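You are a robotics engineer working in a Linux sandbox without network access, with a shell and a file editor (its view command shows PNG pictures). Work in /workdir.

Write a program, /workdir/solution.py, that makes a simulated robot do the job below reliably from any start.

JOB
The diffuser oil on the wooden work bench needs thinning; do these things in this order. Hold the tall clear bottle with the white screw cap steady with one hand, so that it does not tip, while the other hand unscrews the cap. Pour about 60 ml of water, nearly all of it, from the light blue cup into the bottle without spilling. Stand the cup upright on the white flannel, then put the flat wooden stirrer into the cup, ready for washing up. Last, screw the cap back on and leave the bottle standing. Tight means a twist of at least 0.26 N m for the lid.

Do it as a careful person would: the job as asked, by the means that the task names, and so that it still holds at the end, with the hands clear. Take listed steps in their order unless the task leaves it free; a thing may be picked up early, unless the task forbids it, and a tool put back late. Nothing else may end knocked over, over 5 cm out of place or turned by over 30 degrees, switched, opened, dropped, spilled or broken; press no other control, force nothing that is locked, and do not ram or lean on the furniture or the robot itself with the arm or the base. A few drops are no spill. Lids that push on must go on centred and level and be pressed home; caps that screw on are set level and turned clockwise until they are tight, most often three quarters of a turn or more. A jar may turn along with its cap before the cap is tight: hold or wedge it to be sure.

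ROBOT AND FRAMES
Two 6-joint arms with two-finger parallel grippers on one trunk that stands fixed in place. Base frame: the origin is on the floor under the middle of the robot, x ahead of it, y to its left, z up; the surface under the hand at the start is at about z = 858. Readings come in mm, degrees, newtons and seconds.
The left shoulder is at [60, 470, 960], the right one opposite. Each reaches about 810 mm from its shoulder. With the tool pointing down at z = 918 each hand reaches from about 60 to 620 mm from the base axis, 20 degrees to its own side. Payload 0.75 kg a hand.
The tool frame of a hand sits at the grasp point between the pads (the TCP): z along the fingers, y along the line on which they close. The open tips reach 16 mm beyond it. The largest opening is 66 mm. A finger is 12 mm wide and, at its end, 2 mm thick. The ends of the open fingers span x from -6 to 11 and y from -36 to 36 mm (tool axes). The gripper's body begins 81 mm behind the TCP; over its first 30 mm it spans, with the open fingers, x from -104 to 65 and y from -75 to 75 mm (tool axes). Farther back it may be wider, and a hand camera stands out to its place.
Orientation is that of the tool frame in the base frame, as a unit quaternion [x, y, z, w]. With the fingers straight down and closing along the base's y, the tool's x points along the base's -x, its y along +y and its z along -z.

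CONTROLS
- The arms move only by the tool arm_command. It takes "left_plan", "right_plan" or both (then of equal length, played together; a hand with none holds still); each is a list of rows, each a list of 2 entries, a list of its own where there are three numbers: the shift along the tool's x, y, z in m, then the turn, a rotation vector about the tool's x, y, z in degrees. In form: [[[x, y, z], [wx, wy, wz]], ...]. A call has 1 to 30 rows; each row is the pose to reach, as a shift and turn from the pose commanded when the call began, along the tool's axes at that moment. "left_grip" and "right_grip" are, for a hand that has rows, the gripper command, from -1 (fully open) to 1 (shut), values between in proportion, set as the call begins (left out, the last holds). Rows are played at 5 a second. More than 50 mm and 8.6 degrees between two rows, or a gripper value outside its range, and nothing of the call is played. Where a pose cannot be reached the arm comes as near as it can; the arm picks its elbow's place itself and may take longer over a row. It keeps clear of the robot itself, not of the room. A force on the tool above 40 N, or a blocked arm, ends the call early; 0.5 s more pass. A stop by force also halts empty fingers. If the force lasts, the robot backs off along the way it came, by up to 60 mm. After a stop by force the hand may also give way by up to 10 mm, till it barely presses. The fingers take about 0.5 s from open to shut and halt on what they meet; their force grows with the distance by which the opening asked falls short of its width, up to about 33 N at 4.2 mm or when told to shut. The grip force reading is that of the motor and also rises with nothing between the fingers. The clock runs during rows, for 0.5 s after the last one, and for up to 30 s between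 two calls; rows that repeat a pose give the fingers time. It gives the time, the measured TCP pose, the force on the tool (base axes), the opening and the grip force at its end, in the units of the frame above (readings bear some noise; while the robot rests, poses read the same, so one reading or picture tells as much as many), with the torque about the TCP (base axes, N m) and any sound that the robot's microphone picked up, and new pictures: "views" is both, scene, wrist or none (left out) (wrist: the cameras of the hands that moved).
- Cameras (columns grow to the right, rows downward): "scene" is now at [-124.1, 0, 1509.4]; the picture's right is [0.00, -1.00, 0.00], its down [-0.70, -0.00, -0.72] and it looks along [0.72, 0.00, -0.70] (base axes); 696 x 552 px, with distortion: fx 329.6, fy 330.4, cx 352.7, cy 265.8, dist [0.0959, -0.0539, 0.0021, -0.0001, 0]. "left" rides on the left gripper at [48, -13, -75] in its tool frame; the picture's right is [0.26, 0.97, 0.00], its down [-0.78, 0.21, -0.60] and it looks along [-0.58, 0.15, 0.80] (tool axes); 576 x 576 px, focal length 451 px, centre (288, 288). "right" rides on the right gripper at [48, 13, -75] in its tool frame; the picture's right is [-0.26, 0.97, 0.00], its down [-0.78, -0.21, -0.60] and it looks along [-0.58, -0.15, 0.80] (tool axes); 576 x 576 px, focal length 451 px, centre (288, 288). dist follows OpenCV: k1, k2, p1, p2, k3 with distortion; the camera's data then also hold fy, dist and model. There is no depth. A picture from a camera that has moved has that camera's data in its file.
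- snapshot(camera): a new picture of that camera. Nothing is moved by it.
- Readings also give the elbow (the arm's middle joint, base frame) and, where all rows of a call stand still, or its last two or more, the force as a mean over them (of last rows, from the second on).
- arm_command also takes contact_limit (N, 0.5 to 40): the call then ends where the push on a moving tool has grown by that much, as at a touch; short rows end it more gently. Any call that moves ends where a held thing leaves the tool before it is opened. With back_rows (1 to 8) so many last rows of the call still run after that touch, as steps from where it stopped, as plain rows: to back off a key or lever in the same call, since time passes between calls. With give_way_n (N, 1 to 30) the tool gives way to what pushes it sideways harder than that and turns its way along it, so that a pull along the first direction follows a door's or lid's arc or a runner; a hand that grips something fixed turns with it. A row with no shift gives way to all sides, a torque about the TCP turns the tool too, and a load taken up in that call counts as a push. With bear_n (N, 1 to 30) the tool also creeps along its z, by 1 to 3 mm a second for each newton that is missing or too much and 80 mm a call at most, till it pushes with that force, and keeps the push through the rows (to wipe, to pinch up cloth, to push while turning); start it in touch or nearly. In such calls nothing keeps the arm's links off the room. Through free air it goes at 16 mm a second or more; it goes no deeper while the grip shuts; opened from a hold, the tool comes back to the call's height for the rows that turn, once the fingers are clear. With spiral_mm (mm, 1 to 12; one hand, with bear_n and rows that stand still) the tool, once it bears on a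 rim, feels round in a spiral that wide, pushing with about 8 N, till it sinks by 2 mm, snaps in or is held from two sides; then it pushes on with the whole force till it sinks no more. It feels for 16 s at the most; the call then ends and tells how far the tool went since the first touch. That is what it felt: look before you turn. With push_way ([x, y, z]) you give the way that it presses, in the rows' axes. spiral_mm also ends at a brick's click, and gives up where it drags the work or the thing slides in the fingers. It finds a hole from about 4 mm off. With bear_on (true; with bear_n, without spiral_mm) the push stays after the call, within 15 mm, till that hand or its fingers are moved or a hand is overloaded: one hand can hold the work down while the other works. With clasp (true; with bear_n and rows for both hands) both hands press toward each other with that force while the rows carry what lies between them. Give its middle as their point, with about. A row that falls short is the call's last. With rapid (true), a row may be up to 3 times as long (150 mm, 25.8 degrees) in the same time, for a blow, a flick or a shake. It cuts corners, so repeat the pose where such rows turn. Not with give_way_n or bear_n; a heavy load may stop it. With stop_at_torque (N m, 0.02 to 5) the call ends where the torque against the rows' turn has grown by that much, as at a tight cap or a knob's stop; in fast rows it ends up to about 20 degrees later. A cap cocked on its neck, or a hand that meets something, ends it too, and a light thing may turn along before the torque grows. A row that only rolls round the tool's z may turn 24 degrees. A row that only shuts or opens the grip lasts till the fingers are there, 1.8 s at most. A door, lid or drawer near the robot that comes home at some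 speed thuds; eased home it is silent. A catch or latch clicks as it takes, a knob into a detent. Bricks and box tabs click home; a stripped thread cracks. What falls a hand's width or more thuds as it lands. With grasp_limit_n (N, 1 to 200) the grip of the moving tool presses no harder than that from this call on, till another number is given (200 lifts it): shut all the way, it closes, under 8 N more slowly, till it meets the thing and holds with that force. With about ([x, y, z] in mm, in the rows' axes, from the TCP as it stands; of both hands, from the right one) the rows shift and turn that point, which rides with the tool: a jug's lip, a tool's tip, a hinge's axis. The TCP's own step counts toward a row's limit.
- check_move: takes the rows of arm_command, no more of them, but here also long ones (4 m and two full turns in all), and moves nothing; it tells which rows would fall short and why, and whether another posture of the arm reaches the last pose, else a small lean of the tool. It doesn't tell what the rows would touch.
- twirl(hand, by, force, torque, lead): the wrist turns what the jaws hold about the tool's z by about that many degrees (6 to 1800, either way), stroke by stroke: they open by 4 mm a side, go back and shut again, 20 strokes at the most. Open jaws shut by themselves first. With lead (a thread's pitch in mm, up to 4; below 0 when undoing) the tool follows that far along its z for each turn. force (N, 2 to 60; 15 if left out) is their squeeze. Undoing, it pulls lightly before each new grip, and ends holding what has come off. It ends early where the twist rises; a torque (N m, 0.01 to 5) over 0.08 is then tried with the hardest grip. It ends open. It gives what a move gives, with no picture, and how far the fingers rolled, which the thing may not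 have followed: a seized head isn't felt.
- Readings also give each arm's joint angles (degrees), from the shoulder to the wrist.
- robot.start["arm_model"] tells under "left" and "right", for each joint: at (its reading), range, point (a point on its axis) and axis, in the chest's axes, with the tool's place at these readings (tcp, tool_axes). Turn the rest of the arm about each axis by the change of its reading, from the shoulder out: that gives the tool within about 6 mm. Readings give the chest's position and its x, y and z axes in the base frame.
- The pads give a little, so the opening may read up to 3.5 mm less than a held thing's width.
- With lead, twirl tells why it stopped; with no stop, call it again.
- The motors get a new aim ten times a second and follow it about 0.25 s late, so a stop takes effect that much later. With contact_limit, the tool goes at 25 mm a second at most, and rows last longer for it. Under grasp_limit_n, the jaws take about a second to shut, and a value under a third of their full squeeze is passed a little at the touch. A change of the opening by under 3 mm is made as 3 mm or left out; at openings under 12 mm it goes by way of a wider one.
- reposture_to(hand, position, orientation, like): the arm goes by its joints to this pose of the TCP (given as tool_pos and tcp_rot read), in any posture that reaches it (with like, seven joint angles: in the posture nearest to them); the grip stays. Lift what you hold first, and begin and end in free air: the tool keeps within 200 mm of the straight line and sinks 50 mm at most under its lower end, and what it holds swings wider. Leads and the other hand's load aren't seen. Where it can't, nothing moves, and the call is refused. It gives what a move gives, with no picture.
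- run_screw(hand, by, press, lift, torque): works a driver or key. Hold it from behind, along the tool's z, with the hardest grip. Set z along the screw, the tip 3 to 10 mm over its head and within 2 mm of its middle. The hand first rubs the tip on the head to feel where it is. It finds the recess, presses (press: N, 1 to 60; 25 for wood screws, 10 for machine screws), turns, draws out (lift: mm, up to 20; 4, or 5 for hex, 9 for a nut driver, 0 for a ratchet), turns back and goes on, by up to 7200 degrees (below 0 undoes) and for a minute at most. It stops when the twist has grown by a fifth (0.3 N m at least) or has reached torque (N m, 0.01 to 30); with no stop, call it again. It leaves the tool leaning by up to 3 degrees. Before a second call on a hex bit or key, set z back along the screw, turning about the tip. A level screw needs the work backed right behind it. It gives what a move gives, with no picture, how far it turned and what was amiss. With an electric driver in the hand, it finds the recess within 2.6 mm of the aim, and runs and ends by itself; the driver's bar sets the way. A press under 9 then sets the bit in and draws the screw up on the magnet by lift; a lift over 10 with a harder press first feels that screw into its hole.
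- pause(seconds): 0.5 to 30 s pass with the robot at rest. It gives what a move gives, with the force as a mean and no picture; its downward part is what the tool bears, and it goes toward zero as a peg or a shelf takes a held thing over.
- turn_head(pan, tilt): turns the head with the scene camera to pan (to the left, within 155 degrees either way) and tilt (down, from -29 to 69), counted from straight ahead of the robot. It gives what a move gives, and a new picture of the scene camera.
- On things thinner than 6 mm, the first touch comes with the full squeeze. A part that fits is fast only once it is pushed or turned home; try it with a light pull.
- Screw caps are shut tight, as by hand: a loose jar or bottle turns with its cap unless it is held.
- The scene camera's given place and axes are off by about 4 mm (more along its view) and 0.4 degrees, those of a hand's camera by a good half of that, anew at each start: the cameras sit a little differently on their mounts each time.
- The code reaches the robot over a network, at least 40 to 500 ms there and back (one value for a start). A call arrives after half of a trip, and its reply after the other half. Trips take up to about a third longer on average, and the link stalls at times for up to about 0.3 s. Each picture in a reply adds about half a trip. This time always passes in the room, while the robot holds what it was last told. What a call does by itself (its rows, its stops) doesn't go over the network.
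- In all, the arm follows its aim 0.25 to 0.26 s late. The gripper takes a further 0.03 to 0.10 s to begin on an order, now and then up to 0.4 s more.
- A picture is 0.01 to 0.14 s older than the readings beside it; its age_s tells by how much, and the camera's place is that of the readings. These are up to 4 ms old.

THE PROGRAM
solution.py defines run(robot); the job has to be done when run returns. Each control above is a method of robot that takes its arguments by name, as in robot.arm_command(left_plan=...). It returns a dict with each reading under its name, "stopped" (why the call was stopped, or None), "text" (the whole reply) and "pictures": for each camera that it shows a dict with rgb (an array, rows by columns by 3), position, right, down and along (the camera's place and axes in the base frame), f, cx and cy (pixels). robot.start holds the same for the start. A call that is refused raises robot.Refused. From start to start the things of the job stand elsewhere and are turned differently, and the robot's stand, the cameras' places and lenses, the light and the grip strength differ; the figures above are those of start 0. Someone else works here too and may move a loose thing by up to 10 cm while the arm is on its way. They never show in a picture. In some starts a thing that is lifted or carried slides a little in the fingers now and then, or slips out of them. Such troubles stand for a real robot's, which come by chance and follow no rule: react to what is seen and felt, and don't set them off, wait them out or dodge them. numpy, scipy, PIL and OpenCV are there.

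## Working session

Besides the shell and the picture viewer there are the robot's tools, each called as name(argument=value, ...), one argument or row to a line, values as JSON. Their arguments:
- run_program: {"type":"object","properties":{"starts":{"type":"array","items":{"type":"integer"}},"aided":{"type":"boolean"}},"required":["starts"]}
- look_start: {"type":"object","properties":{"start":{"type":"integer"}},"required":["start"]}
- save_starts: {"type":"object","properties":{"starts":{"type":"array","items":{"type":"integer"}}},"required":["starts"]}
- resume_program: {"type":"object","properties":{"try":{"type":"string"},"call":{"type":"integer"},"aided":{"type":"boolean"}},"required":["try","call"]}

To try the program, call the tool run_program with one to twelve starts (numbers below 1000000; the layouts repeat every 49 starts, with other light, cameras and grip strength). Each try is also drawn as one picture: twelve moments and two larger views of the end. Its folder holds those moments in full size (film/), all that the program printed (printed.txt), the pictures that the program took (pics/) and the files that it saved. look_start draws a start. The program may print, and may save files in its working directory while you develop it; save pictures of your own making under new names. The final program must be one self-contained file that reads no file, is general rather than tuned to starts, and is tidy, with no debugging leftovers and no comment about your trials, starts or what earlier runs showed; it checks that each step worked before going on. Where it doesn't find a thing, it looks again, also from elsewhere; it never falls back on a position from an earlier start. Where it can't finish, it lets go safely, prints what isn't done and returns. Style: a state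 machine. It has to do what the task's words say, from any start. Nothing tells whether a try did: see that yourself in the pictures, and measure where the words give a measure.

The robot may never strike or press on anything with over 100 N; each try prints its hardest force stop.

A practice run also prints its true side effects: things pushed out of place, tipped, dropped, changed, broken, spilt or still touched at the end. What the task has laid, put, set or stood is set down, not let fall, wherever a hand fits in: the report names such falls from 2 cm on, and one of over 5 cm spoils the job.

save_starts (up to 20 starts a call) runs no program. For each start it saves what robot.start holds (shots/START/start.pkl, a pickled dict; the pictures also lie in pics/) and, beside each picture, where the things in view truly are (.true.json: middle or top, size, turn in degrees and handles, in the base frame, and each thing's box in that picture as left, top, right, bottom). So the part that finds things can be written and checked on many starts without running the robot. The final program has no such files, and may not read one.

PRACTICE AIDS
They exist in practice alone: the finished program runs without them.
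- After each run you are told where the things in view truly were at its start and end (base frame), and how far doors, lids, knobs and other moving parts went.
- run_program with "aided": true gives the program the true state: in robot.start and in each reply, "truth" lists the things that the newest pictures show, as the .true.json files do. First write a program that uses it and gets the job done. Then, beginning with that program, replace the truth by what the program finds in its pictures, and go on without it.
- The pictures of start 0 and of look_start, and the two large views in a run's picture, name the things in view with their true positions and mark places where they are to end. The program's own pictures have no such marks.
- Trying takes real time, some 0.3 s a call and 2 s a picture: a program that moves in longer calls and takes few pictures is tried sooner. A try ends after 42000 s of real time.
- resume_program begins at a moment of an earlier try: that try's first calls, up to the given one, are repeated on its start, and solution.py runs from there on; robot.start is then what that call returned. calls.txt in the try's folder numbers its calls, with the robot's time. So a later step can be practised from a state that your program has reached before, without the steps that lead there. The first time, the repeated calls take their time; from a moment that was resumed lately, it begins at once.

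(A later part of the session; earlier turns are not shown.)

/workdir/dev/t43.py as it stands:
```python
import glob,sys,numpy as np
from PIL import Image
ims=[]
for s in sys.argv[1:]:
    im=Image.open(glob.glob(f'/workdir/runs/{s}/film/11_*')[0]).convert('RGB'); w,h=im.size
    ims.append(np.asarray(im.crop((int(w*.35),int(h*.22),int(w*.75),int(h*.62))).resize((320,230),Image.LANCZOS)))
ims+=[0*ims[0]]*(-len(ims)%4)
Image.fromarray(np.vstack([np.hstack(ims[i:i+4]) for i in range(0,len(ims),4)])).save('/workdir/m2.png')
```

```bash
cd /workdir/dev; cat c_see.py
```

```text
# ---------------------------------------------------------------- seeing

WOOD = np.array([176.0, 138.0, 95.0])
CELL = 2.5
EDGE = np.array([1, 2, 3, 2, 0, -2, -3, -2, -1]) / 8
RIDGE = np.array([1, 2, 3, 4, 5, 4, 3, 2, 1]) / 25


def sample(image, pixels):
    """Values of an image at a table of pixels; NaN outside it."""
    return cv2.remap(image.astype(np.float32), pixels.astype(np.float32), None, cv2.INTER_LINEAR,
                     borderValue=[np.nan] * 4)


def level_grid(low, high, z, step=CELL):
    axes = np.arange(low[0], high[0], step), np.arange(low[1], high[1], step), z
    return np.stack(np.meshgrid(*axes, indexing="ij"), -1)[:, :, 0]


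def mosaic(views, shade, grid):
    """The mean shade that the views show at the points of a grid; 0 where none shows them."""
    values = np.array([sample(shade(view), view.project(grid)) for view in views])
    return np.nansum(values, 0) / (np.isfinite(values).sum(0) + 0.06 * len(views))


def balance(views, bench):
    """Gives each camera the colour gains under which the bench has the colour of wood."""
    patch = level_grid((370, -450), (560, 550), bench, 5)
    for carrier in {view.carrier for view in views}:
        colours = np.concatenate([sample(v.rgb, v.project(patch)) for v in views if v.carrier is carrier])
        colours = colours[colours.max(2) > 50]
        tint = np.median(colours / np.maximum(colours[:, 1:2], 1), 0)
        carrier.gains = (WOOD / (tint * np.median(colours[:, 1]))).astype(np.float32)


def wooden(view):
    _, red, blue = view.tints
    return ramp(np.abs(red - 0.26), 0.16, 0.11) * ramp(np.abs(blue + 0.41), 0.22, 0.16)


def woody(view):
    _, red, blue = view.tints
    return ramp(np.abs(red - 0.2), 0.22, 0.16) * ramp(np.abs(blue + 0.34), 0.3, 0.22)


def pale_wood(view):
    level, _, blue = view.tints
    return woody(view) * (np.log(level / WOOD[2]) + blue)


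def grey_wood(view):
    """Unlike paleness, this tells the stirrer from the light stripes in the bench's grain."""
    return woody(view) * 2 * (view.tints[2] + 0.373)


def light_blue(view):
    _, red, blue = view.tints
    return ramp(blue - red, -0.2, 0.25) * ramp(blue, -0.2, -0.02)


def dark_blue(view):
    _, red, blue = view.tints
    bluer = cv2.morphologyEx(cv2.GaussianBlur(np.nan_to_num(blue - red / 2), (0, 0), 0.8), cv2.MORPH_TOPHAT, disc(40))
    return np.maximum(ramp(blue + red / 2, 0.02, 0.45), ramp(bluer, 0.04, 0.8))


def white(view):
    level, red, blue = view.tints
    return ramp(np.hypot(red, blue), 0.45, 0.05) * ramp(level, -20, 110)


def matt_grey(view):
    level, red, blue = view.tints
    grain = cv2.blur(np.nan_to_num(np.abs(cv2.Laplacian(np.log(level + 20), -1, ksize=3))), (5, 5))
    return ramp(np.hypot(red, blue), 0.6, 0.1) * ramp(grain, 0.9, 0.3)


def colours(view):
    """Unlike the shades above this has three channels, and any change of them counts as an edge."""
    level, red, blue = view.tints
    return np.dstack([0.3 * np.log(level), red, blue])


def outline(view, points):
    """Samples on the outline of a convex body: weights on its points, and outward normals in the picture."""
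    pixels = view.project(points)
    hull = cv2.convexHull(pixels.astype(np.float32), returnPoints=False).ravel()
    after = np.roll(hull, -1)
    edges = pixels[after] - pixels[hull]
    lengths = np.linalg.norm(edges, axis=1) + 1e-9
    ends = np.cumsum(lengths)
    marks = np.linspace(0, ends[-1], int(np.clip(ends[-1] / 4, 20, 300)), endpoint=False)
    edge = np.searchsorted(ends, marks)
    weights = np.zeros((len(marks), len(points)))
    weights[np.arange(len(marks)), hull[edge]] = (ends[edge] - marks) / lengths[edge]
    weights[np.arange(len(marks)), after[edge]] += 1 - weights.sum(1)
    return weights, edges[edge, ::-1] * [1, -1] / lengths[edge, None]


def fit_outline(parts, views, guess, spread, reaches=(9, 6, 4, 2.5, 1.5, 1.5)):
    """Moves a thing from a guessed pose until its parts' outlines lie on the edges of their shades in all views.

    The spread is the guess's doubt along and about its axes; the reaches are how far the edge is sought, in mm.
    Returns the pose and the share of the visible outline that fits.
    """
    sights = [(view, part, shade(view), kernel) for view in views for part, shade, kernel in parts
              if view.sees(apply(guess, part)).mean() > 0.2]
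    values, share = np.zeros(6), 0.0
    prior = 1 / (np.array(spread) + 1e-3)
    for reach in reaches:
        slopes, misses, fitting, visible = [np.diag(prior)], [-values * prior], 0.0, 0
        poses = [nudged(guess, values + 0.01 * e) for e in np.eye(7)[:, 1:]]
        for view, part, image, kernel in sights:
            points = apply(poses[0], part)
            weights, normals = outline(view, points)
            pixels = view.project(np.array([apply(pose, weights @ part) for pose in poses]))
            span = max(1.5, reach * view.focal[0] / np.linalg.norm(points.mean(0) - view.origin))
            steps = np.arange(-int(2 * span) - 4, int(2 * span) + 5) / 2
            profiles = sample(image, pixels[0, :, None] + steps[:, None] * normals[:, None])
            signs = ndimage.correlate1d(profiles, kernel, axis=1)[:, 4:-4]
            if signs.ndim == 3:
                signs = 0.3 * np.tanh(np.linalg.norm(signs, axis=2) / 0.3)
            steps, seen = steps[4:-4], np.isfinite(signs[:, signs.shape[1] // 2])
            signs = np.nan_to_num(signs)
            best = (signs * (1 - 0.4 * (steps / span) ** 2)).argmax(1)
            miss, strength = steps[best], ramp(signs[np.arange(len(best)), best], 0.03, 0.15) * seen
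            fitting += np.sum(strength * (np.abs(miss) < max(1.1, (0.7 if image.ndim == 2 else 0.3) * span)))
            visible += seen.sum()
            trust = np.sqrt(strength / (1 + (2.5 * miss / span) ** 2)) / 2
            slopes.append((np.sum((pixels[1:] - pixels[0]) * normals, 2) * trust).T / 0.01)
            misses.append(miss * trust)
        values = values + np.linalg.lstsq(np.concatenate(slopes), np.concatenate(misses), rcond=None)[0]
        share = fitting / max(visible, 25)
    return nudged(guess, values), share


def scan(thing, views, guess, spread):
    """Of many poses round a guess, those at whose outlines an even colour inside gives way to another."""
    offsets = np.random.default_rng(0).normal(size=(2000, 6)) * spread
    poses, scores = np.array([nudged(guess, offset) for offset in offsets]), 0
    for view, shape in itertools.product(views, thing.shapes):
        weights, normals = outline(view, apply(guess, shape))
        pixels = view.project(weights @ shape @ poses[:, :3, :3].transpose(0, 2, 1) + poses[:, None, :3, 3])
        step = normals * max(1.5, 1.3 * view.focal[0] / np.linalg.norm(apply(guess, shape.mean(0)) - view.origin))
        deep, inner, outer = (sample(colours(view), pixels + k * step) for k in (-3, -1, 1))
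        leaps = np.linalg.norm(outer - inner, axis=2) - 1.5 * np.linalg.norm(inner - deep, axis=2)
        scores = scores + np.nan_to_num(ramp(leaps, -0.05, 0.1), nan=0.5).sum(1)
    return poses[np.argsort(-scores)[:6]]


def fit_held(thing, views, guess, spread):
    """Fits a thing in the shadow of the fingers, where its shade tells its edge only roughly."""
    edges = [(shape, colours, EDGE) for shape in thing.shapes]
    starts = [guess, *scan(thing, views, guess, spread)]
    starts += [fit_outline(thing.held_parts, views, guess, spread, reaches)[0]
               for reaches in ((4, 3, 2, 1.5), (12, 9, 6, 4, 2.5, 1.5))]
    fits = [fit_outline(edges, views, start, np.minimum(spread, 2), (2, 1.5, 1, 1.5)) for start in starts]
    return max(fits, key=lambda fit: fit[1] - min(0.25, np.dot(gap_between(fit[0], guess), (0.006, 0.025))))


def fit_hanging(thing, views, tool):
    """Fits a thing that may be pinched anywhere and have swung by any angle between the fingers."""
    shape, shade, _ = thing.parts[0]
    low, high = shape.min(0), shape.max(0)
    holds = [frame((x, 0, z), tool_axes(0, pitch)) for x, z, pitch in itertools.product(
        np.linspace(low[0], high[0], 12), np.linspace(low[2], high[2], 16), range(-60, 125, 7))]
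    poses = tool @ np.linalg.inv(holds)
    cores = thing.body[:, :3] @ poses[:, :3, :3].transpose(0, 2, 1) + poses[:, None, :3, 3]
    scores = sum(np.nan_to_num(sample(shade(view), view.project(cores)), nan=0.7).sum(1) for view in views)
    return max((fit_held(thing, views, pose, [4, 3, 4, 1, 4, 1]) for pose in poses[np.argsort(-scores)[:40:8]]),
               key=lambda fit: fit[1])


def disc(diameter):
    return cv2.getStructuringElement(cv2.MORPH_ELLIPSE, (int(diameter / CELL) | 1,) * 2)


def search(thing, views, grid):
    """How well a thing's marks stand out from the wood, for each of its yaws at each point of a level grid."""
    maps = [mosaic(views, shade, grid + UP * z) for _, shade, z in thing.marks]
    maps = [ramp(cv2.morphologyEx(image, cv2.MORPH_TOPHAT, disc(thing.width)), 0, thing.contrast) for image in maps]
    wood = mosaic(views, wooden, grid)
    scores = np.zeros((len(thing.yaws), *wood.shape), np.float32)
    for score, yaw in zip(scores, np.radians(thing.yaws)):
        for image, (shapes, _, _) in zip(maps, thing.marks):
            inside = np.zeros((111, 111), np.uint8)
            for shape in shapes:
                corners = np.round((shape @ rot_z(yaw).T)[:, 1::-1] / CELL + 55).astype(np.int32)
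                cv2.fillConvexPoly(inside, cv2.convexHull(corners), 1)
            border = cv2.dilate(inside, disc(28)) - inside
            score += (cv2.filter2D(image, -1, inside / inside.sum())
                      + cv2.filter2D(0.3 * wood - image, -1, border / border.sum())) / len(maps)
    return scores


def locate(thing, views, grid, allowed, expected=None):
    """The pose of a thing that stands on the allowed part of a level grid, and how sure that is (0 to about 1).

    A pose where it is expected is preferred to the three places that stand out most.
    """
    scores, guesses, found = search(thing, views, grid), [], []
    scores *= allowed & (scores > 0)
    if expected is not None:
        guesses.append((expected, 2 * scores[:, np.linalg.norm(grid - expected[:3, 3], axis=2) < 12].max(initial=0)))
    for _ in range(3):
        k, i, j = np.unravel_index(scores.argmax(), scores.shape)
        for yaw in thing.yaw_tries:
            pose, _ = fit_outline(thing.parts, views, turned(frame(grid[i, j]), thing.yaws[k] + yaw),
                                  thing.spread(10, 0), np.minimum([20, 14], thing.width / 6))
            guesses.append((pose, scores[k, i, j]))
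        scores[:, np.linalg.norm(grid - grid[i, j], axis=2) < 25] = 0
    for guess, score in guesses:
        pose, share = fit_outline(thing.parts, views, guess, thing.spread(8, 4 if expected is None else 1.5),
                                  np.minimum([9, 6, 4, 2.5, 1.5, 1.5], thing.width / 6))
        found.append((pose, share * score ** 0.5))
    pose, sureness = max(found, key=lambda fit: fit[1])
    likes = [turned(pose, yaw) for yaw in range(0, 360, thing.symmetry)]
    return min(likes, key=lambda like: gap_between(like, guesses[0][0])[1]), sureness


# ---------------------------------------------------------------- the things of the job

CAP_GRIP = (-4.0, 0.0, 23.0)


def ring(radius, z, count=40, squareness=2.0):
    a = np.linspace(0, 2 * np.pi, count, endpoint=False)
    ways = np.c_[np.cos(a), np.sin(a)]
    return np.c_[radius * ways / np.linalg.norm(ways, squareness, axis=1)[:, None], np.full(count, float(z))]


def box(xs, ys, zs):
    return np.array(list(itertools.product(xs, ys, zs)), float)


def balls(*groups):
    """Spheres (x, y, z, radius) from pairs of centres and a radius."""
    return np.concatenate([np.insert(np.reshape(centres, (-1, 3)) * 1.0, 3, radius, 1) for centres, radius in groups])


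def moved(pose, spheres):
    return np.c_[apply(pose, spheres[:, :3]), spheres[:, 3]]


class Thing:
    """A loose thing. Its frame lies in the middle of its foot, z up; `pose` is None unless it lies by itself.

    It is searched for at all `yaws` by its `marks`, level cuts (shapes, shade, height) that are narrower than `width`.
    Its pose is fitted by its convex `parts` (points, shade, kernel). `body` holds the spheres that it fills.
    It is taken in one of its `grips` (cost, tool pose), turned by one of its `spins`: the fingers come in from
    `stand_off`, opened to `span`, and shut on its `girth`, give or take the `leeway`.
    Its `swings` span the angles by which the hand's own camera can tell it to have turned between the fingers.
    """

    yaws = yaw_tries = spins = [0]
    swings = []
    contrast, symmetry, mass, leeway = 0.7, 360, 0.0, 4
    spills = flat = plain = False
    pose, done = None, False

    @property
    def place(self):
        return self.pose[:3, 3]

    @property
    def datum(self):
        """The frame that a planned grip goes along with; a round thing's turn does not matter."""
        return self.pose if self.flat else frame(self.place)

    @property
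    def spheres(self):
        return moved(self.pose, self.body)

    @property
    def held_parts(self):
        return self.parts

    @property
    def shapes(self):
        return [points for points, _, kernel in self.parts if kernel is EDGE]

    def fit_near(self, view):
        if self.plain:
            return fit_held(self, [view], self.pose, self.spread(4, 1))
        return fit_outline(self.parts, [view], self.pose, self.spread(4, 0 if self.flat else 1))

    def spread(self, across, up):
        return [across, across, up, 0, 0, 1.5 * across * (len(self.yaws) > 1)]


class Cap(Thing):
    name, width, spins = "cap", 70, range(0, 360, 15)
    stand_off, span, girth, plain = 55, 56, 36, True
    SHAPE = np.r_[ring(19.1, 0), ring(18.3, 28.5), ring(17, 30)]
    parts, held_parts = [(SHAPE, white, EDGE)], [(SHAPE, matt_grey, EDGE)]
    marks = [([SHAPE], white, 5), ([SHAPE], white, 28)]
    body = balls((np.r_[ring(11, 8, 6), ring(11, 22, 6)], 8))
    grips = [(cost, frame(CAP_GRIP, tool_axes(0, pitch))) for cost, pitch in ((0, 45), (0.5, 58), (1, 33))]


class Bottle(Thing):
    name, width, symmetry, yaws, yaw_tries, spins = "bottle", 130, 90, (0, 45), (0, 30, 60), range(0, 360, 10)
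    stand_off, span, girth, leeway, mass, spills = 70, 66, 37.5, 6, 0.25, True
    CAP_SEAT, MOUTH, LEAD = 186.5, 213.0, 4.0
    LABEL = np.r_[ring(38.7, 22, 60, 3.3), ring(38.7, 106.5, 60, 3.3)]
    BAND = (ring(38, 108.5, 60, 3.3), dark_blue, RIDGE)
    COLLAR = np.r_[ring(19, 181), ring(19, 185)]
    body = balls((box([0], [0], [46, 75, 105]), 46), ([0, 0, 140], 30), ([0, 0, 175], 20), ([0, 0, 199], 22))
    grips = [(0, backed(frame(UP * 169, tool_axes(0, 4, 180)), 4))]
    shut = True

    @property
    def parts(self):
        top = Cap.SHAPE + UP * self.CAP_SEAT if self.shut else self.COLLAR
        return [(self.LABEL, white, EDGE), self.BAND, (top, white, EDGE)]

    @property
    def marks(self):
        return [([self.LABEL], white, 50)] + [([Cap.SHAPE], white, self.CAP_SEAT + 20)] * self.shut


class Cup(Thing):
    """Its glossy wall looks blue only a little inside its true outline."""

    name, width, spins = "cup", 130, range(0, 360, 15)
    stand_off, span, girth, mass, spills, plain = 75, 66, 58.5, 0.08, True, True
    RIM, HEIGHT, FLOOR = 33.1, 85.0, 8.5
    shapes = [np.r_[ring(27.3, 0), ring(28.5, 2), ring(RIM, HEIGHT - 1), ring(RIM - 0.7, HEIGHT)]]
    parts = [(np.r_[ring(27.3, 0), ring(32.7, HEIGHT + 0.5)], light_blue, EDGE)]
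    marks = [([ring(28 + z / 17, 0)], light_blue, z) for z in (5, 45, 82)]
    body = balls((np.concatenate([ring(20 + z / 17, z, 10) for z in (8, 31, 55, 78)]), 8))
    grips = [(cost, backed(frame(UP * 33, tool_axes(0, pitch)), 9.5)) for cost, pitch in ((0, 32), (1.5, 44))]


class Stirrer(Thing):
    """The paddle is at its +x end, and only the top looks pale. The grips near the paddle only serve to move it."""

    name, width, yaws, contrast = "stirrer", 32, range(0, 360, 3), 0.25
    stand_off, span, girth, flat = 55, 40, 10.5, True
    TIP = (90, 0, 3)
    shapes = [box([-90, 50], [-6, 6], [0, 6]), box([50, 90], [-10, 10], [0, 6])]
    parts = [(shape * [1, 0.95, 0.35] + UP * 3.9, pale_wood, EDGE) for shape in shapes]
    marks = [(shapes, grey_wood, 5)]
    body = balls((box(range(-84, 50, 12), [0], [6]), 6), (box([58, 70, 84], [-4, 4], [6]), 6))
    grips = [(cost, frame((x, 0, z), tool_axes(heading, pitch))) for cost, x, z, heading, pitch in (
        (0, -48, 19.5, 0, 50), (0, -48, 19.5, 0, 65), (0.5, -48, 18, 0, 80),
        (3, -48, 17.5, 0, 105), (3, -48, 17.5, 180, 85), (4, -30, 19.5, 180, 60),
        (8, 20, 19.5, 0, 65), (8, 20, 19.5, 180, 65))]
    swings = range(-50, 51, 10)


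class Flannel(Thing):
    name, width, symmetry, yaws = "flannel", 200, 90, range(0, 90, 6)
    THICK = 4.0
    SHAPE = box([-79, 79], [-79, 79], [3])
    parts = [(SHAPE, white, EDGE)]
    marks = [([SHAPE], white, 4)]
    body = balls((box([-55, 0, 55], [-55, 0, 55], [-26]), 30))
```

```bash
cd /workdir/dev; cat d_move.py e_plan.py
```

```text
# ---------------------------------------------------------------- driving the robot

MAX_OPENING, EMPTY = 66.0, 3.0
SURVEY = {
    "left": [[-6, -61, 132, 81, 72, 67], [-8, 11, 61, 78, 108, 46], [7, 18, 49, 60, 104, 55],
             [82, 5, 60, -20, 118, 87], [80, -2, 88, -63, 91, -41], [63, 13, 70, -74, 101, -120],
             [50, 20, 51, -52, 78, -153], [81, -24, 112, -68, 35, -162], [-26, -40, 106, 18, 84, -119]],
    "right": [[-5, 9, 55, 18, 112, -85], [0, 7, 76, 91, 80, 74], [-32, -55, 131, 84, 72, 116],
              [5, -60, 129, 52, 62, 68], [30, 20, 49, 38, 90, 34], [73, -9, 96, -44, 48, 163],
              [63, -15, 102, -74, 38, -83], [56, 22, 49, -50, 85, -131], [79, -16, 85, -32, 116, 13]],
}


class Driver:
    """Plays joint paths as rows, makes up for the soft joints and keeps the readings."""

    def __init__(self, robot):
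        self.robot = robot
        self.arms = {name: Arm(name, robot.start) for name in HANDS}
        for arm, other in itertools.permutations(self.arms.values()):
            arm.other = other
        self.head = Head()
        self.reply = robot.start

    def call(self, control, **arguments):
        try:
            self.reply = getattr(self.robot, control)(**arguments)
        except self.robot.Refused as refusal:
            raise Trouble(f"{control} was refused: {refusal}") from None
        for arm in self.arms.values():
            if arm.name + "_joint angles" in self.reply:
                arm.note(self.reply)
        return self.reply

    def view(self, arm):
        return View(self.robot.snapshot(camera=arm.name)["pictures"][arm.name], arm)

    def scene(self, pan=0.0, tilt=48.0):
        return View(self.call("turn_head", pan=float(pan), tilt=float(tilt))["pictures"]["scene"], self.head)

    def send(self, aims, **options):
        """Plays lists of motor aims, all of one length, for one or both arms."""
        poses = {arm: [arm.chain(q)[0] for q in [arm.aim, *rows]] for arm, rows in aims.items()}
        sizes = np.max([[gap_between(a, b) for a, b in zip(p, p[1:])] for p in poses.values()], 0)
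        parts = (sizes / [45, 7.5]).max(1).astype(int) + 1
        times = np.concatenate([k + np.arange(1, n + 1) / n for k, n in enumerate(parts)])
        aims = {arm: resample([arm.aim, *rows], np.arange(len(rows) + 1), times) for arm, rows in aims.items()}
        for batch in np.array_split(np.arange(len(times)), -(-len(times) // 30)):
            plans = {}
            for arm, rows in aims.items():
                undo = np.linalg.inv(arm.chain(arm.aim)[0])
                steps = [undo @ arm.chain(q)[0] for q in rows[batch]]
                plans[arm.name + "_plan"] = [
                    [(s[:3, 3] / 1000).tolist(), Rot.from_matrix(s[:3, :3]).as_rotvec(degrees=True).tolist()]
                    for s in steps]
            reply = self.call("arm_command", **plans, **options)
            for arm, rows in aims.items():
                arm.aim = rows[batch[-1]]
                if reply["stopped"]:
                    self.rejoin(arm)
            if reply["stopped"]:
                break
        return reply

    def rejoin(self, arm):
        """Takes up an arm's state after the robot has moved or stopped it by itself."""
        arm.goal = arm.joints
        arm.aim = arm.read - arm.trail(arm.goal, 0)
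        arm.way, arm.trim = np.zeros(6), np.zeros(6)

    def anchor(self, arm):
        """In free air: commands the present aim outright, so that later rows start from a known pose."""
        pose = arm.chain(arm.aim)[0]
        self.call("reposture_to", hand=arm.name, position=pose[:3, 3].tolist(),
                  orientation=Rot.from_matrix(pose[:3, :3]).as_quat().tolist(),
                  like=np.insert(np.degrees(arm.aim), 2, 0).tolist())
        arm.trim = np.zeros(6)

    def play(self, paths, speed=150.0, spin=36.0, **options):
        """Moves along joint paths, easing in and out; speed is in mm and spin in degrees a second."""
        paths = {arm: np.array([arm.goal, *path]) for arm, path in paths.items()}
        clocks = {}
        for arm, path in paths.items():
            poses = [arm.chain(q)[0] for q in path]
            sizes = np.array([gap_between(a, b) for a, b in zip(poses, poses[1:])]) / [speed, spin]
            swing = np.degrees(np.abs(np.diff(path, axis=0)).max(1)) / (1.6 * spin)
            clocks[arm] = np.r_[0, np.cumsum(np.maximum(sizes.max(1), swing) + 1e-6)]
        count = int(5 * max(clock[-1] for clock in clocks.values())) + 3
        pace = np.minimum(np.minimum(np.arange(count) + 1, count - np.arange(count)), 3)
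        aims = {}
        for arm, path in paths.items():
            aims[arm] = []
            for q in resample(path, clocks[arm] / clocks[arm][-1], np.cumsum(pace) / pace.sum()):
                step = q - arm.goal
                arm.way = np.clip(arm.way + step / np.radians(0.08), -1, 1)
                arm.trim = arm.trim * np.exp(-np.abs(step).max() / 0.5)
                arm.goal = q
                aims[arm].append(q - arm.zero - arm.trail(q, arm.way) + arm.trim)
        return self.send(aims, **options)

    def move(self, arm, path, **options):
        if path is None:
            raise Cramped(f"the {arm.name} arm cannot reach where it has to go")
        reply = self.play({arm: path}, **options)
        if reply["stopped"]:
            raise Trouble(f"the {arm.name} arm was stopped: {reply['stopped']}")

    def line(self, arm, *poses, **options):
        self.move(arm, arm.follow(poses, arm.goal), **options)

    def settle(self, arm, within=2.5, tries=3):
        """Trims the motors' aim until the tool rests on its goal."""
        for _ in range(tries):
            distance, angle = gap_between(arm.pose, arm.forward(arm.goal))
            short = np.clip(arm.goal - arm.joints, -0.03, 0.03)
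            short[np.abs(short) < np.radians([0.1, 0.12, 0.25, 0.35, 0.3, 0.4])] = 0
            if (distance < within and angle < 1.2) or not short.any():
                break
            arm.trim = arm.trim + np.where(short * arm.way < 0, 0.2, 0.8) * short
            arm.way = np.where(short == 0, arm.way, np.sign(short))
            self.send({arm: [arm.goal - arm.zero - arm.trail(arm.goal, arm.way) + arm.trim] * 2})

    def ease(self, arm):
        """Takes the push off a tool that has met something, without moving it."""
        arm.goal, arm.way = arm.joints, np.zeros(6)
        self.play({arm: [arm.goal]})

    def touch_down(self, arm, pose):
        """Sinks in short steps to a pose and past it, until the tool stays behind because it has met the bench."""
        before = np.inf
        for height in np.arange(1.5, -14, -2.5):
            path = arm.follow([raised(pose, height)], arm.goal)
            if not path or self.play({arm: path}, speed=15.0)["stopped"] or arm.pose[2, 3] > before - 1:
                break
            before = arm.pose[2, 3]
        if arm.pose[2, 3] > pose[2, 3] + 12:
            raise Trouble(f"the {arm.name} hand does not get down to the bench")
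        self.ease(arm)

    def leave(self, arm, pose):
        """Goes out to a pose in free air."""
        self.line(arm, pose, speed=55.0)
        arm.entry = None

    def grip(self, arm, opening):
        """Sets the fingers' opening; 0 shuts them. Returns the opening reached."""
        order = {arm.name + "_grip": float(np.clip(1 - 2 * opening / MAX_OPENING, -1, 1))}
        if opening == 0 or abs(arm.opening - opening) > 1.5:
            self.send({arm: [arm.aim] * 4}, **order)
        return arm.opening

    def survey(self):
        """Pictures of the bench from many postures of both arms, and from the head."""
        views = [self.scene(pan) for pan in (15, -15)]
        for arm in self.arms.values():
            self.anchor(arm)
        for k in range(len(SURVEY["left"])):
            paths = {arm: np.linspace(arm.goal, np.radians(SURVEY[name][k]), 20) for name, arm in self.arms.items()}
            if self.play(paths, speed=220.0)["stopped"]:
                raise Trouble("an arm was stopped while looking round")
            pictures = self.send({arm: [arm.aim] for arm in paths}, views="wrist")["pictures"]
            views += [View(pictures[arm.name], arm) for arm in paths]
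        self.play({arm: np.linspace(arm.goal, READY, 20) for arm in self.arms.values()}, speed=220.0)
        return views


def resample(path, clock, times):
    return np.array([np.interp(times, clock, column) for column in np.transpose(path)]).T


# ---------------------------------------------------------------- keeping clear

FINGER_BALLS = balls((box([-3, 6], [2.5], [12.5]), 3.5), (box([-4.5, 6], [5], [0]), 6), (box([-7, 9], [9], [-16]), 9),
                     (box([-11, 14], [13], [-33]), 13), (box([-11, 14], [16], [-52]), 16), ([0, 16, -76], 24))
HAND_BALLS = balls((box([-14, 8], [-58, -29, 0, 29, 58], [-102]), 24), ([44, 0, -92], 21), ([-50, 0, -115], 30),
                   ([-80, 0, -107], 32), ([0, 0, -135], 40), ([15, 0, -170], 45))
NO_BALLS = np.zeros((0, 4))
LEVERS = np.array([700, 700, 500, 220, 240, 120])
CLEAR = 25.0

Plan = collections.namedtuple("Plan", "cost arm stances hold path")


def cheapest(plans):
    return min(filter(None, plans), key=lambda plan: plan.cost, default=None)


def spacing(a, b):
    """The least gap between two sets of spheres."""
    return (cdist(a[:, :3], b[:, :3]) - a[:, 3:] - b[:, 3]).min(initial=np.inf)


def tip_balls(opening, thing=None, hold=None):
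    """The spheres of both fingers and of what they hold, in the tool frame."""
    finger = FINGER_BALLS + [0, opening / 2, 0, 0]
    return np.r_[finger, finger * [1, -1, 1, 1], moved(np.linalg.inv(hold), thing.body) if thing else NO_BALLS]


def link_balls(arm, q):
    """The tool's pose, and the spheres from the arm's foot to its wrist; the seventh is the elbow."""
    pose, _, points = arm.chain(q)
    links = np.c_[resample(points[1:4], [0, 5, 12], [0, *range(13)]) + arm.error[6:9], [95] + [42] * 13]
    links[0, 2] -= 50
    return frame(arm.error[6:9]) @ pose, links


def strain(arm, poses):
    """How near to its joints' limits an arm comes at the worst of some poses; infinite if there is no play left."""
    worst = 0.0
    for pose in poses:
        q = arm.posture(pose)
        margins = 0 if q is None else np.degrees(np.minimum(q - JOINT_LOW, JOINT_HIGH - q))
        if np.min(margins) < 4:
            return np.inf
        worst = max(worst, ramp(margins, np.array([15, 17, 22, 22, 24, 22]), 0) ** 2 @ [3, 4, 6, 4, 5, 4])
    return worst


class Bench:
    """The bench top: where it is bare, and how far any point is from the clutter on it.

    The spheres are the places where things of the job have been seen, which do not count as clutter.
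    """

    STEP, TALL = 8.0, 280.0

    def __init__(self, views, z, spheres):
        self.z = z
        self.grid = level_grid((100, -800), (900, 800), z, self.STEP)
        self.sides = spheres[:, 1].min(initial=-530) - 70, spheres[:, 1].max(initial=480) + 120
        apart = np.array([cdist(row[:, :2], spheres[:, :2]) - spheres[:, 3] for row in self.grid], np.float32)
        woods = {view: view.without(wooden(view), spheres) for view in views}
        levels = np.arange(0, self.TALL + 160, self.STEP)
        air = np.array([mosaic(views, woods.get, self.grid + UP * level) for level in levels[:13]]) > 0.35
        air[0] |= (apart < 20).any(2)
        specks, _ = ndimage.label(~air[0], np.ones((3, 3)))
        air[0] |= np.bincount(specks.ravel())[specks] < 5
        labels, _ = ndimage.label(ndimage.binary_opening(air[0], iterations=3))
        top = labels == 1 + np.bincount(labels.ravel())[1:].argmax()
        columns = np.flatnonzero(top.any(0) & (np.abs(self.grid[0, :, 1]) < 450))
        edge = np.polyval(np.polyfit(columns, top.argmax(0)[columns], 1), np.arange(top.shape[1]))
        depth = (np.arange(len(top))[:, None] - edge) * self.STEP
        hull = cv2.fillConvexPoly(np.zeros(top.shape, np.uint8), cv2.convexHull(np.argwhere(top.T).astype(np.int32)), 1)
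        self.inland = ndimage.binary_erosion(hull, iterations=4) * (depth > 28) * (depth < 350) * 1.0
        heights = np.where(air.any(0), air.argmax(0) * self.STEP, self.TALL) * (depth > 150)
        self.bare = (ndimage.distance_transform_edt(air[0] & (depth > 0)) - 1) * self.STEP
        filled = ndimage.grey_dilation(heights, 3)[..., None] > levels
        filled |= np.maximum.accumulate(heights == self.TALL)[..., None] & (levels < self.TALL)
        overhung = (depth > 275) & (apart[..., spheres[:, 2] > z + 150] > 210).all(2)
        filled |= overhung[..., None] & (levels > 160) & (levels <= self.TALL)
        self.distances = ndimage.distance_transform_edt(~filled) * self.STEP

    def look_up(self, table, points):
        cells = (points - self.grid[0, 0]) / self.STEP
        return ndimage.map_coordinates(table, cells.T[:table.ndim], order=1, mode="nearest")

    def side_room(self, y):
        return np.minimum(y - self.sides[0], self.sides[1] - y)

    def clearance(self, spheres):
        """The least gap between spheres and the clutter, or the sides of the space that the robot knows."""
        gaps = np.minimum(self.look_up(self.distances, spheres[:, :3]), self.side_room(spheres[:, 1]) + CLEAR)
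        return (gaps - spheres[:, 3]).min()


class Space:
    """The free space of one arm, with the other in any of the postures `beside`.

    Where `near` is given, the tips (fingers and load) may come close to these things, to the bench and to the
    other arm's tips.
    """

    def __init__(self, arm, bench, things, tips, near, beside):
        self.arm, self.bench, self.tips, self.exempt = arm, bench, tips, 0 if near is None else len(tips)
        lying = [thing for thing in things if thing.pose is not None]
        self.far = np.concatenate([NO_BALLS] + [t.spheres for t in lying if t not in (near or ())])
        self.near = np.concatenate([NO_BALLS] + [t.spheres for t in lying if t in (near or ())])
        for pose, links in (link_balls(arm.other, q) for q in beside):
            self.far = np.r_[self.far, links, moved(pose, HAND_BALLS)]
            self.near = np.r_[self.near, moved(pose, tip_balls(MAX_OPENING, arm.other.thing, arm.other.hold))]

    def room(self, q):
        pose, links = link_balls(self.arm, q)
        hand = moved(pose, np.r_[self.tips, HAND_BALLS])
        whole = np.r_[hand, links[5:]]
        wary = whole[self.exempt:]
        return min(self.bench.clearance(whole), spacing(whole, self.far), spacing(wary, self.near),
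                   (wary[:, 2] - wary[:, 3]).min() - self.bench.z, spacing(hand[:-2], links) + CLEAR,
                   self.bench.side_room(links[6, 1]) - 85)

    def plans(self, scripts, toward=None):
        """Plans, the cheapest first, for those scripts (cost, stances of a thing, hold on it) that can be played.

        Those that begin near the posture `toward` are preferred.
        """
        queue = []
        for k, (cost, stances, hold) in enumerate(scripts):
            cost += strain(self.arm, (s @ hold for s in stances))
            if cost < np.inf:
                way = 0 if toward is None else np.linalg.norm((self.arm.posture(stances[0] @ hold) - toward) * LEVERS)
                queue.append((cost + way / 300, k, stances, hold, None))
        heapq.heapify(queue)
        while queue:
            cost, k, stances, hold, path = heapq.heappop(queue)
            if path:
                yield Plan(cost, self.arm, stances, hold, path)
                continue
            path = self.arm.follow([s @ hold for s in stances[1:]], self.arm.posture(stances[0] @ hold))
            room = min(map(self.room, path[:-1:2] + path[-1:])) if path else 0
            if room > 6:
                heapq.heappush(queue, (cost + 4 * ramp(room, 28, 6) ** 2, k, stances, hold, path))

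    def route(self, start, goal, upright=None):
        """A clear joint path between two postures, or None. `upright` is a tool axis that has to keep pointing up."""
        ends = np.array([start, goal])
        slack = np.array([self.room(q) - 2 for q in ends])

        def lean(q):
            return 0 if upright is None else np.degrees(np.arccos(0.9999 * self.arm.chain(q)[0][2, :3] @ upright))

        def fits(q):
            if lean(q) > most_lean:
                return False
            return self.room(q) >= min(clear, *(slack + 0.1 * np.linalg.norm((ends - q) * LEVERS, axis=1)))

        def leg(i, j):
            return np.linspace(nodes[i], nodes[j], int(np.linalg.norm((nodes[i] - nodes[j]) * LEVERS) / 18) + 2)[1:]

        most_lean = max(24, lean(start) + 3)
        for count, clear in ((0, CLEAR), (40, CLEAR), (200, CLEAR), (240, CLEAR / 2), (60, CLEAR / 4)):
            nodes = np.array([start, goal, *filter(fits, self.vias(ends, upright, count))])
            lengths, proven = cdist(nodes * LEVERS, nodes * LEVERS) + 60, set()
            for _ in range(1 + 6 * count):
                nexts = dijkstra(lengths, indices=1, return_predecessors=True)[1]
                if nexts[0] < 0:
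                    break
                legs = [(0, nexts[0])]
                while legs[-1][1] != 1:
                    legs.append((legs[-1][1], nexts[legs[-1][1]]))
                for i, j in sorted(set(legs) - proven):
                    if not all(map(fits, [*leg(i, j)[3::6], *leg(i, j)])):
                        lengths[i, j] = lengths[j, i] = 0
                        break
                    proven.add((i, j))
                else:
                    self.arm.passed.extend(nodes[i] for i, _ in legs)
                    return np.concatenate([leg(i, j) for i, j in legs])
        return None

    def vias(self, ends, upright, count):
        """Postures by which a route might go: off both ends, at random between them, and where the arm has been."""
        poses = [raised(backed(self.arm.forward(q), back), up)
                 for q in ends for back in (0, 70) for up in (15, 70, 150, 240)][:count]
        chance = np.random.default_rng(count)
        for u in chance.uniform(size=count):
            pose = self.arm.forward([1 - u, u] @ ends + chance.normal(size=6) * (0.2 + count / 1000))
            if upright is not None:
                pose[:3, :3] = righting(pose[:3, :3] @ upright) @ pose[:3, :3]
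            poses.append(raised(pose, chance.uniform(0, 200)))
        postures = [self.arm.posture(pose) for pose in poses if pose[2, 3] < self.bench.z + 450]
        return [q for q in postures if q is not None] + list(self.arm.passed)[:count]
```

```bash
cd /workdir/dev; R=$(cd ../runs; ls -d 046_*); timeout 550 python t41.py $R; python t43.py $R; ls -la ../m.png ../m2.png
```

```text
-rw-r--r-- 1 agent agent 724320 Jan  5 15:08 ../m.png
-rw-r--r-- 1 agent agent 725166 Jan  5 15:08 ../m2.png
```

View /workdir/m.png

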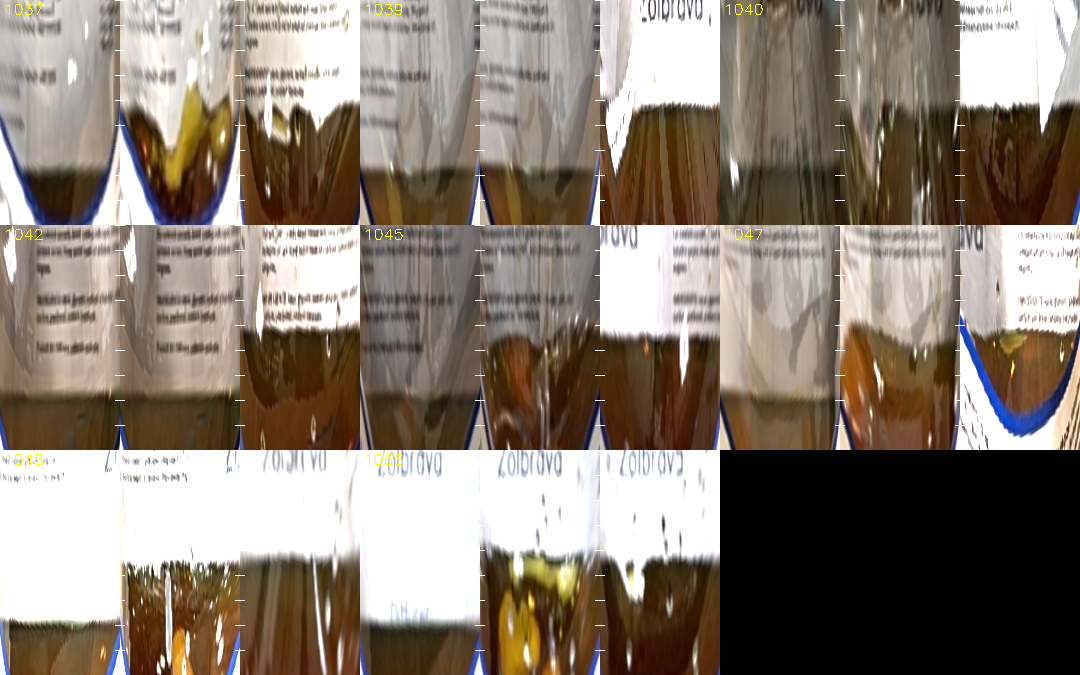

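View /workdir/m2.png

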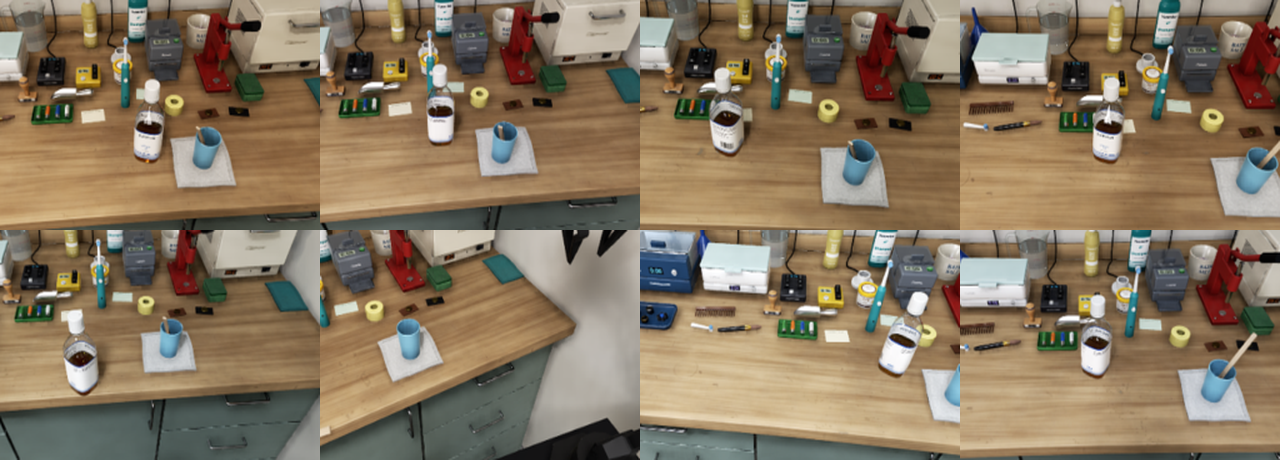

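```bash
cd /workdir/dev; cat dry.py; cat ed.py; cat mk.sh; cat main.py; cat lib.py; cat nopour.py
```

```text
from lib import *
import lib, traceback
G=vars(lib)
class FV:
    def __init__(s,arm): s.pose=arm.pose@arm.eye()
class Dry(Job):
    def call(s,*a,**k): s.n+=1; return {'stopped':None}
    def send(s,aims,**k):
        s.n+=1; s.t+=0.5+0.2*max(map(len,aims.values()))
        for a,r in aims.items(): a.aim=r[-1]; a.read=a.goal-a.zero
        return {'stopped':None}
    def view(s,arm): return FV(arm)
    def scene(s,*a): return None
    def anchor(s,arm): pass
    def touch_down(s,arm,pose): s.line(arm,raised(pose,-3),pose)
    def grip(s,arm,o): arm.opening=o or arm.opening; return arm.opening
    def shut(s,arm,t):
        arm.opening=t.girth
        if not s.holder: s.ev.append(arm.name[0]+':'+t.name[:3])
    def seek(s,t,*a,**k): return frame(np.r_[s.rng.normal(size=2)*1.2,0])@t.pose,0.7
    def shift_cap(s,arm,h): Job.shift_cap(s,arm,h); return True
    def hook_cap(s,arm,m): m[2,2,3]+=7; Job.hook_cap(s,arm,m); return True
    def inspect_cup(s): s.look(s.arms['right'],s.cup.place+UP*50,dip=55); s.park(); return True
    def stride(s,arm,axis,lead=0.):
        s.swing(arm,axis,-STRIDE,lead); s.turn+=STRIDE*(arm.opening<40); return float(s.turn>260)
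    def find(s,T,V): pass
    def map_bench(s,z):
        s.visited=np.concatenate([s.visited]+[t.spheres for t in s.things if t.pose is not None]); sp=s.visited
        s.bench.sides=sp[:,1].min(initial=-530)-70,sp[:,1].max(initial=480)+120
    def check_hold(s,arm,o=None):
        if s.rough and s.rng.uniform()<0.1:
            v=s.rng.uniform(-1,1,6)*[5,0,5,0,12,0]; arm.hold=nudged(arm.hold,v); s.ev.append('slide')
    def mover(s,names):
        T=[t for t in s.things if t.pose is not None and t.name in names]; t=T[s.rng.integers(len(T))]
        for _ in range(50):
            d=s.rng.uniform(-100,100,2)
            if np.hypot(*d)>100: continue
            p=turned(frame([*d,0])@t.pose,s.rng.uniform(-20,20)); sp=moved(p,t.body)
            if t is s.flannel: sp[:,3]=25
            o=np.concatenate([x.spheres for x in s.things if x.pose is not None and x is not t])
            if (s.bench.look_up(s.bench.bare,sp[:,:3])-sp[:,3]).min()>8 and (cdist(sp[:,:2],o[:,:2])-sp[:,3:]-o[:,3]).min()>25 and abs(p[1,3])<max(470,abs(t.place[1])) and p[0,3]<max(560,t.place[0]):
                t.pose=p; s.ev.append('mv-'+t.name[:3]); s.map_bench(0); return
G['fit_outline']=lambda parts,views,guess,*a: (guess,0.9)
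G['fit_held']=lambda t,views,guess,*a: (guess,0.9)
def world_job(n,seed):
    J=restore(None,f'worlds/ck_{n}.pkl')[0]; J.__class__=Dry; J.n=J.t=J.turn=0; J.ev=[]; J.rng=np.random.default_rng([n,seed]); J.rough=seed>0
    class r: start=pickle.load(open('/workdir/shots/0/start.pkl','rb'))
    for k,v in vars(Job(r)).items(): J.__dict__.setdefault(k,v)
    for a in J.arms.values(): a.goal=READY.copy(); a.read=a.goal-a.zero; a.aim=a.read; a.opening=66; a.entry=None; a.passed=collections.deque(maxlen=16)
    return J
MOVES={'unscrew':['bottle'],'pour':['cup','bottle'],'stand_cup':['flannel'],'dip_stirrer':['stirrer'],'set_cap_on':['cap','bottle']}
def dry(n,seed,stop=None):
    J=world_job(n,seed); state='unscrew'; t0=time.time(); fails=J.troubles; seen=set()
    while state and state!=stop:
        if state not in seen and J.rough and state in MOVES and J.rng.uniform()<0.5: J.mover(MOVES[state])
        seen.add(state); J.step=state if state in STEPS else J.step
        try: state=getattr(J,state)()
        except Trouble as t:
            e='[%s: %s %s]'%(state,str(t)[:24],'<'.join(f.name for f in traceback.extract_tb(t.__traceback__)[-1:1:-1]))
            J.ev.append(e if e not in J.ev else '[*]')
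            fails[J.step]+=1; state='recover'; J.cramps=(J.cramps*(fails[J.step]>1)+1)*isinstance(t,Cramped)
            if fails[J.step]>=TRIES or stop==sum(fails.values()): break
    J.ev.append('d%d'%gap_between(J.bottle.pose,J.home)[0] if J.home is not None and J.bottle.pose is not None else '')
    J.line_='%s %2d/%d %3.0fs sim%3.0f %s'%('FAIL' if state else 'trbl' if fails else 'ok  ',n,seed,time.time()-t0,J.t,' '.join(J.ev))
    return J
WORLDS=sorted(int(f.split('_')[-1][:-4]) for f in glob.glob('/workdir/runs/worlds/ck_*.pkl'))
if __name__=='__main__':
    for seed in eval(sys.argv[1]):
        for n in (eval(sys.argv[2]) if len(sys.argv)>2 else WORLDS): print(dry(n,seed).line_,flush=True)
class Ed:
    def __init__(s,f): s.f='/workdir/dev/'+f; s.s=open(s.f).read()
    def __enter__(s): return s
    def __exit__(s,t,*a):
        if t is None: open(s.f,'w').write(s.s)
    def rep(s,a,b,n=1):
        assert s.s.count(a)==n,(s.s.count(a),a)
        s.s=s.s.replace(a,b)
    def span(s,a,b,new):
        i=s.s.index(a); j=s.s.index(b,i) if b else len(s.s)
        s.s=s.s[:i]+new+s.s[j:]
#!/bin/bash
cd /workdir/dev; (cat [a-z]_*.py devlog.py spy.py $1; echo "CFG=$(cat par.txt)") > ../solution.py
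def run(robot):
    global ROBOT,JOB
    ROBOT=robot=Logged(robot); spy(); t0=time.time(); cfg=CFG
    JOB=restore(robot,cfg['ck'])[0] if cfg.get('ck') else Job(robot); seen=set()
    def wrap(state):
        f=getattr(Job,state)
        def w(J):
            if state=='calibrate_arms' and cfg.get('state'): return cfg['state']
            if state==cfg.get('stop') or time.time()-t0>cfg.get('cap',9e9): return None
            say('==',state,'%.0fs'%(time.time()-t0))
            if J.bench and state not in seen and state!='find_things':
                for v in J.views: v.__dict__.pop('tints',0); v.__dict__.pop('black',0)
                checkpoint(robot,(J,state),state); seen.add(state)
            try: return f(J)
            except Exception as t:
                say('TROUBLE',repr(t)); say(' < '.join(f.name+str(f.lineno) for f in traceback.extract_tb(t.__traceback__)[::-1] if f.name!='w')); raise
        setattr(Job,state,w)
    exec(open('/workdir/dev/'+cfg['fix']).read() if cfg.get('fix') else '',globals())
    for state in [*STEPS,'recover','make_room','give_up']: wrap(state)
    try: JOB.run()
    finally:
        import resource; say('== end','%.0fs'%(time.time()-t0),resource.getrusage(0).ru_maxrss//1000,'MB')
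        open('say.txt','w').write('\n'.join(LOG)+'\n'); pickle.dump(FITS,open('fits.pkl','wb')); robot.save()
import os
os.environ['OMP_NUM_THREADS']='1'; os.environ['OPENBLAS_NUM_THREADS']='1'
import glob,sys
_here=os.path.dirname(os.path.abspath(__file__))
for _f in sorted(glob.glob(_here+'/[a-z]_*.py'))+[_here+'/devlog.py']:
    exec(compile(open(_f).read(),_f,'exec'))
def load(run):
    """views of a logged run: (arms, head, views, log); each view has .k (call number) and .reply"""
    log=pickle.load(open(run+'/log.pkl','rb'))
    arms={h:Arm(h,log[0][2]) for h in HANDS}; head=Head(); views=[]
    for k,(n,kw,r) in enumerate(log):
        for a in arms.values():
            if a.name+'_joint angles' in r: a.note(r)
        for c,p in r['pictures'].items():
            v=View(p,head if c=='scene' else arms[c]); v.k=k; v.reply=r; v.cam=c; views.append(v)
    return arms,head,views,log
from PIL import Image
def prep(run):
    arms,head,views,log=load(run); cs=[*arms.values(),head]
    if os.path.exists(run+'/cal.pkl'):
        errs,X=pickle.load(open(run+'/cal.pkl','rb'))
        for c,e in zip(cs,errs): c.error=e
    else:
        X=calibrate(views[3:23],cs); pickle.dump(([c.error for c in cs],X),open(run+'/cal.pkl','wb'))
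    for v in views: v.place()
    balance(views[3:23],860.)
    return arms,head,views,log,X
def crop(v,pts,size=384,img=None,hull=True,pad=1.4):
    px=v.project(pts); c=(px.min(0)+px.max(0))/2; r=max(20,(px.max(0)-px.min(0)).max()/2*pad)
    if r>288: c=np.array([288,288.]); r=288
    s=size/(2*r); M=np.array([[s,0,size/2-s*c[0]],[0,s,size/2-s*c[1]]])
    if img is None: img=v.rgb
    elif img.ndim==2: img=np.repeat((np.nan_to_num(img,nan=.3)*255).astype(np.uint8)[...,None],3,2)
    o=cv2.warpAffine(img,M,(size,size),flags=cv2.INTER_CUBIC)
    if hull: px=v.project(outline(v,pts)[0]@pts)
    for p in px*s+M[:,2]: cv2.circle(o,(int(round(p[0])),int(round(p[1]))),1,(255,0,0),-1)
    return o
def sheet(ims,cols,name='../m.png'):
    ims=list(ims)+[np.zeros_like(ims[0])]*(-len(ims)%cols)
    Image.fromarray(np.vstack([np.hstack(ims[i:i+cols]) for i in range(0,len(ims),cols)])).save(name)
def resumed(run,base):
    """views of a resumed run, with the calibration of the base run"""
    arms,head,_,_,_=prep('/workdir/runs/'+base); log=pickle.load(open('/workdir/runs/'+run+'/log.pkl','rb')); views=[]
    for k,(n,kw,r) in enumerate(log):
        for a in arms.values():
            if a.name+'_joint angles' in r: a.note(r)
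        for c,p in r['pictures'].items():
            v=View(p,head if c=='scene' else arms[c]); v.k=k; v.reply=r; v.cam=c; views.append(v)
    return arms,head,views,log
NAMES={'bottle':'oil bottle','cup':'beaker','stirrer':'stirrer','flannel':'flannel'}
def tru(log,n):
    for _,_,r in log[:26]:
        for t in r.get('truth',[]):
            if NAMES[n] in t['name'] and (n!='flannel' or min(np.ptp(np.array(t['corners'])[:,:2],axis=0))>140): return t
def world(run):
    f='/workdir/runs/'+run+'/things.pkl'
    arms,head,views,log,X=prep('/workdir/runs/'+run); views=views[3:23]
    T=[Cup(),Bottle(),Stirrer(),Flannel()]
    if not os.path.exists(f):
        z=np.percentile(X[(X[:,0]>200)&(X[:,0]<800)&(abs(X[:,2]-860)<30),2],20)
        pickle.dump([locate(t,views,level_grid((170,-700),(730,700),z),4)[0] for t in T],open(f,'wb'))
    for t,p in zip(T,pickle.load(open(f,'rb'))): t.pose=p
    return arms,head,views,log,T
class Run:
    """a logged job run: .job(state) restores a checkpoint, .view(J,k) rebuilds the picture of call k"""
    def __init__(s,name): s.name=name; s.log=pickle.load(open(f'/workdir/runs/{name}/log.pkl','rb'))
    def job(s,state): return restore(None,f'{s.name}/ck_{state}.pkl')[0]
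    def at(s,J,k):
        for j in range(k,-1,-1):
            if 'left_joint angles' in s.log[j][2]:
                for a in J.arms.values(): a.note(s.log[j][2]); a.goal=a.joints
                return
    def view(s,J,k):
        s.at(J,k); (c,p),=s.log[k][2]['pictures'].items(); return View(p,J.arms.get(c,J.head))
    def truth(s,k,name):
        for j in range(k,-1,-1):
            t=truth(s.log[j][2],name)
            if t: return t
def six(a,b): d=np.linalg.inv(a)@b; return np.r_[d[:3,3],Rot.from_matrix(d[:3,:3]).as_rotvec(degrees=True)]
def _pour(self):
    plan = self.fetch(self.cup, functools.partial(self.pouring, place=self.bottle.place))
    arm = plan.arm
    self.travel(arm, plan.path[0])
    self.line(arm, *[stance @ arm.hold for stance in plan.stances[1:3]], speed=80.0, spin=18.0)
    stances = self.sight_up(plan, self.bottle, 190)
    self.line(arm, *stances[1::-1] @ arm.hold, speed=80.0, spin=30.0)
    self.travel(arm.other, READY)
    return "stand_cup"
Job.pour=_pour
```

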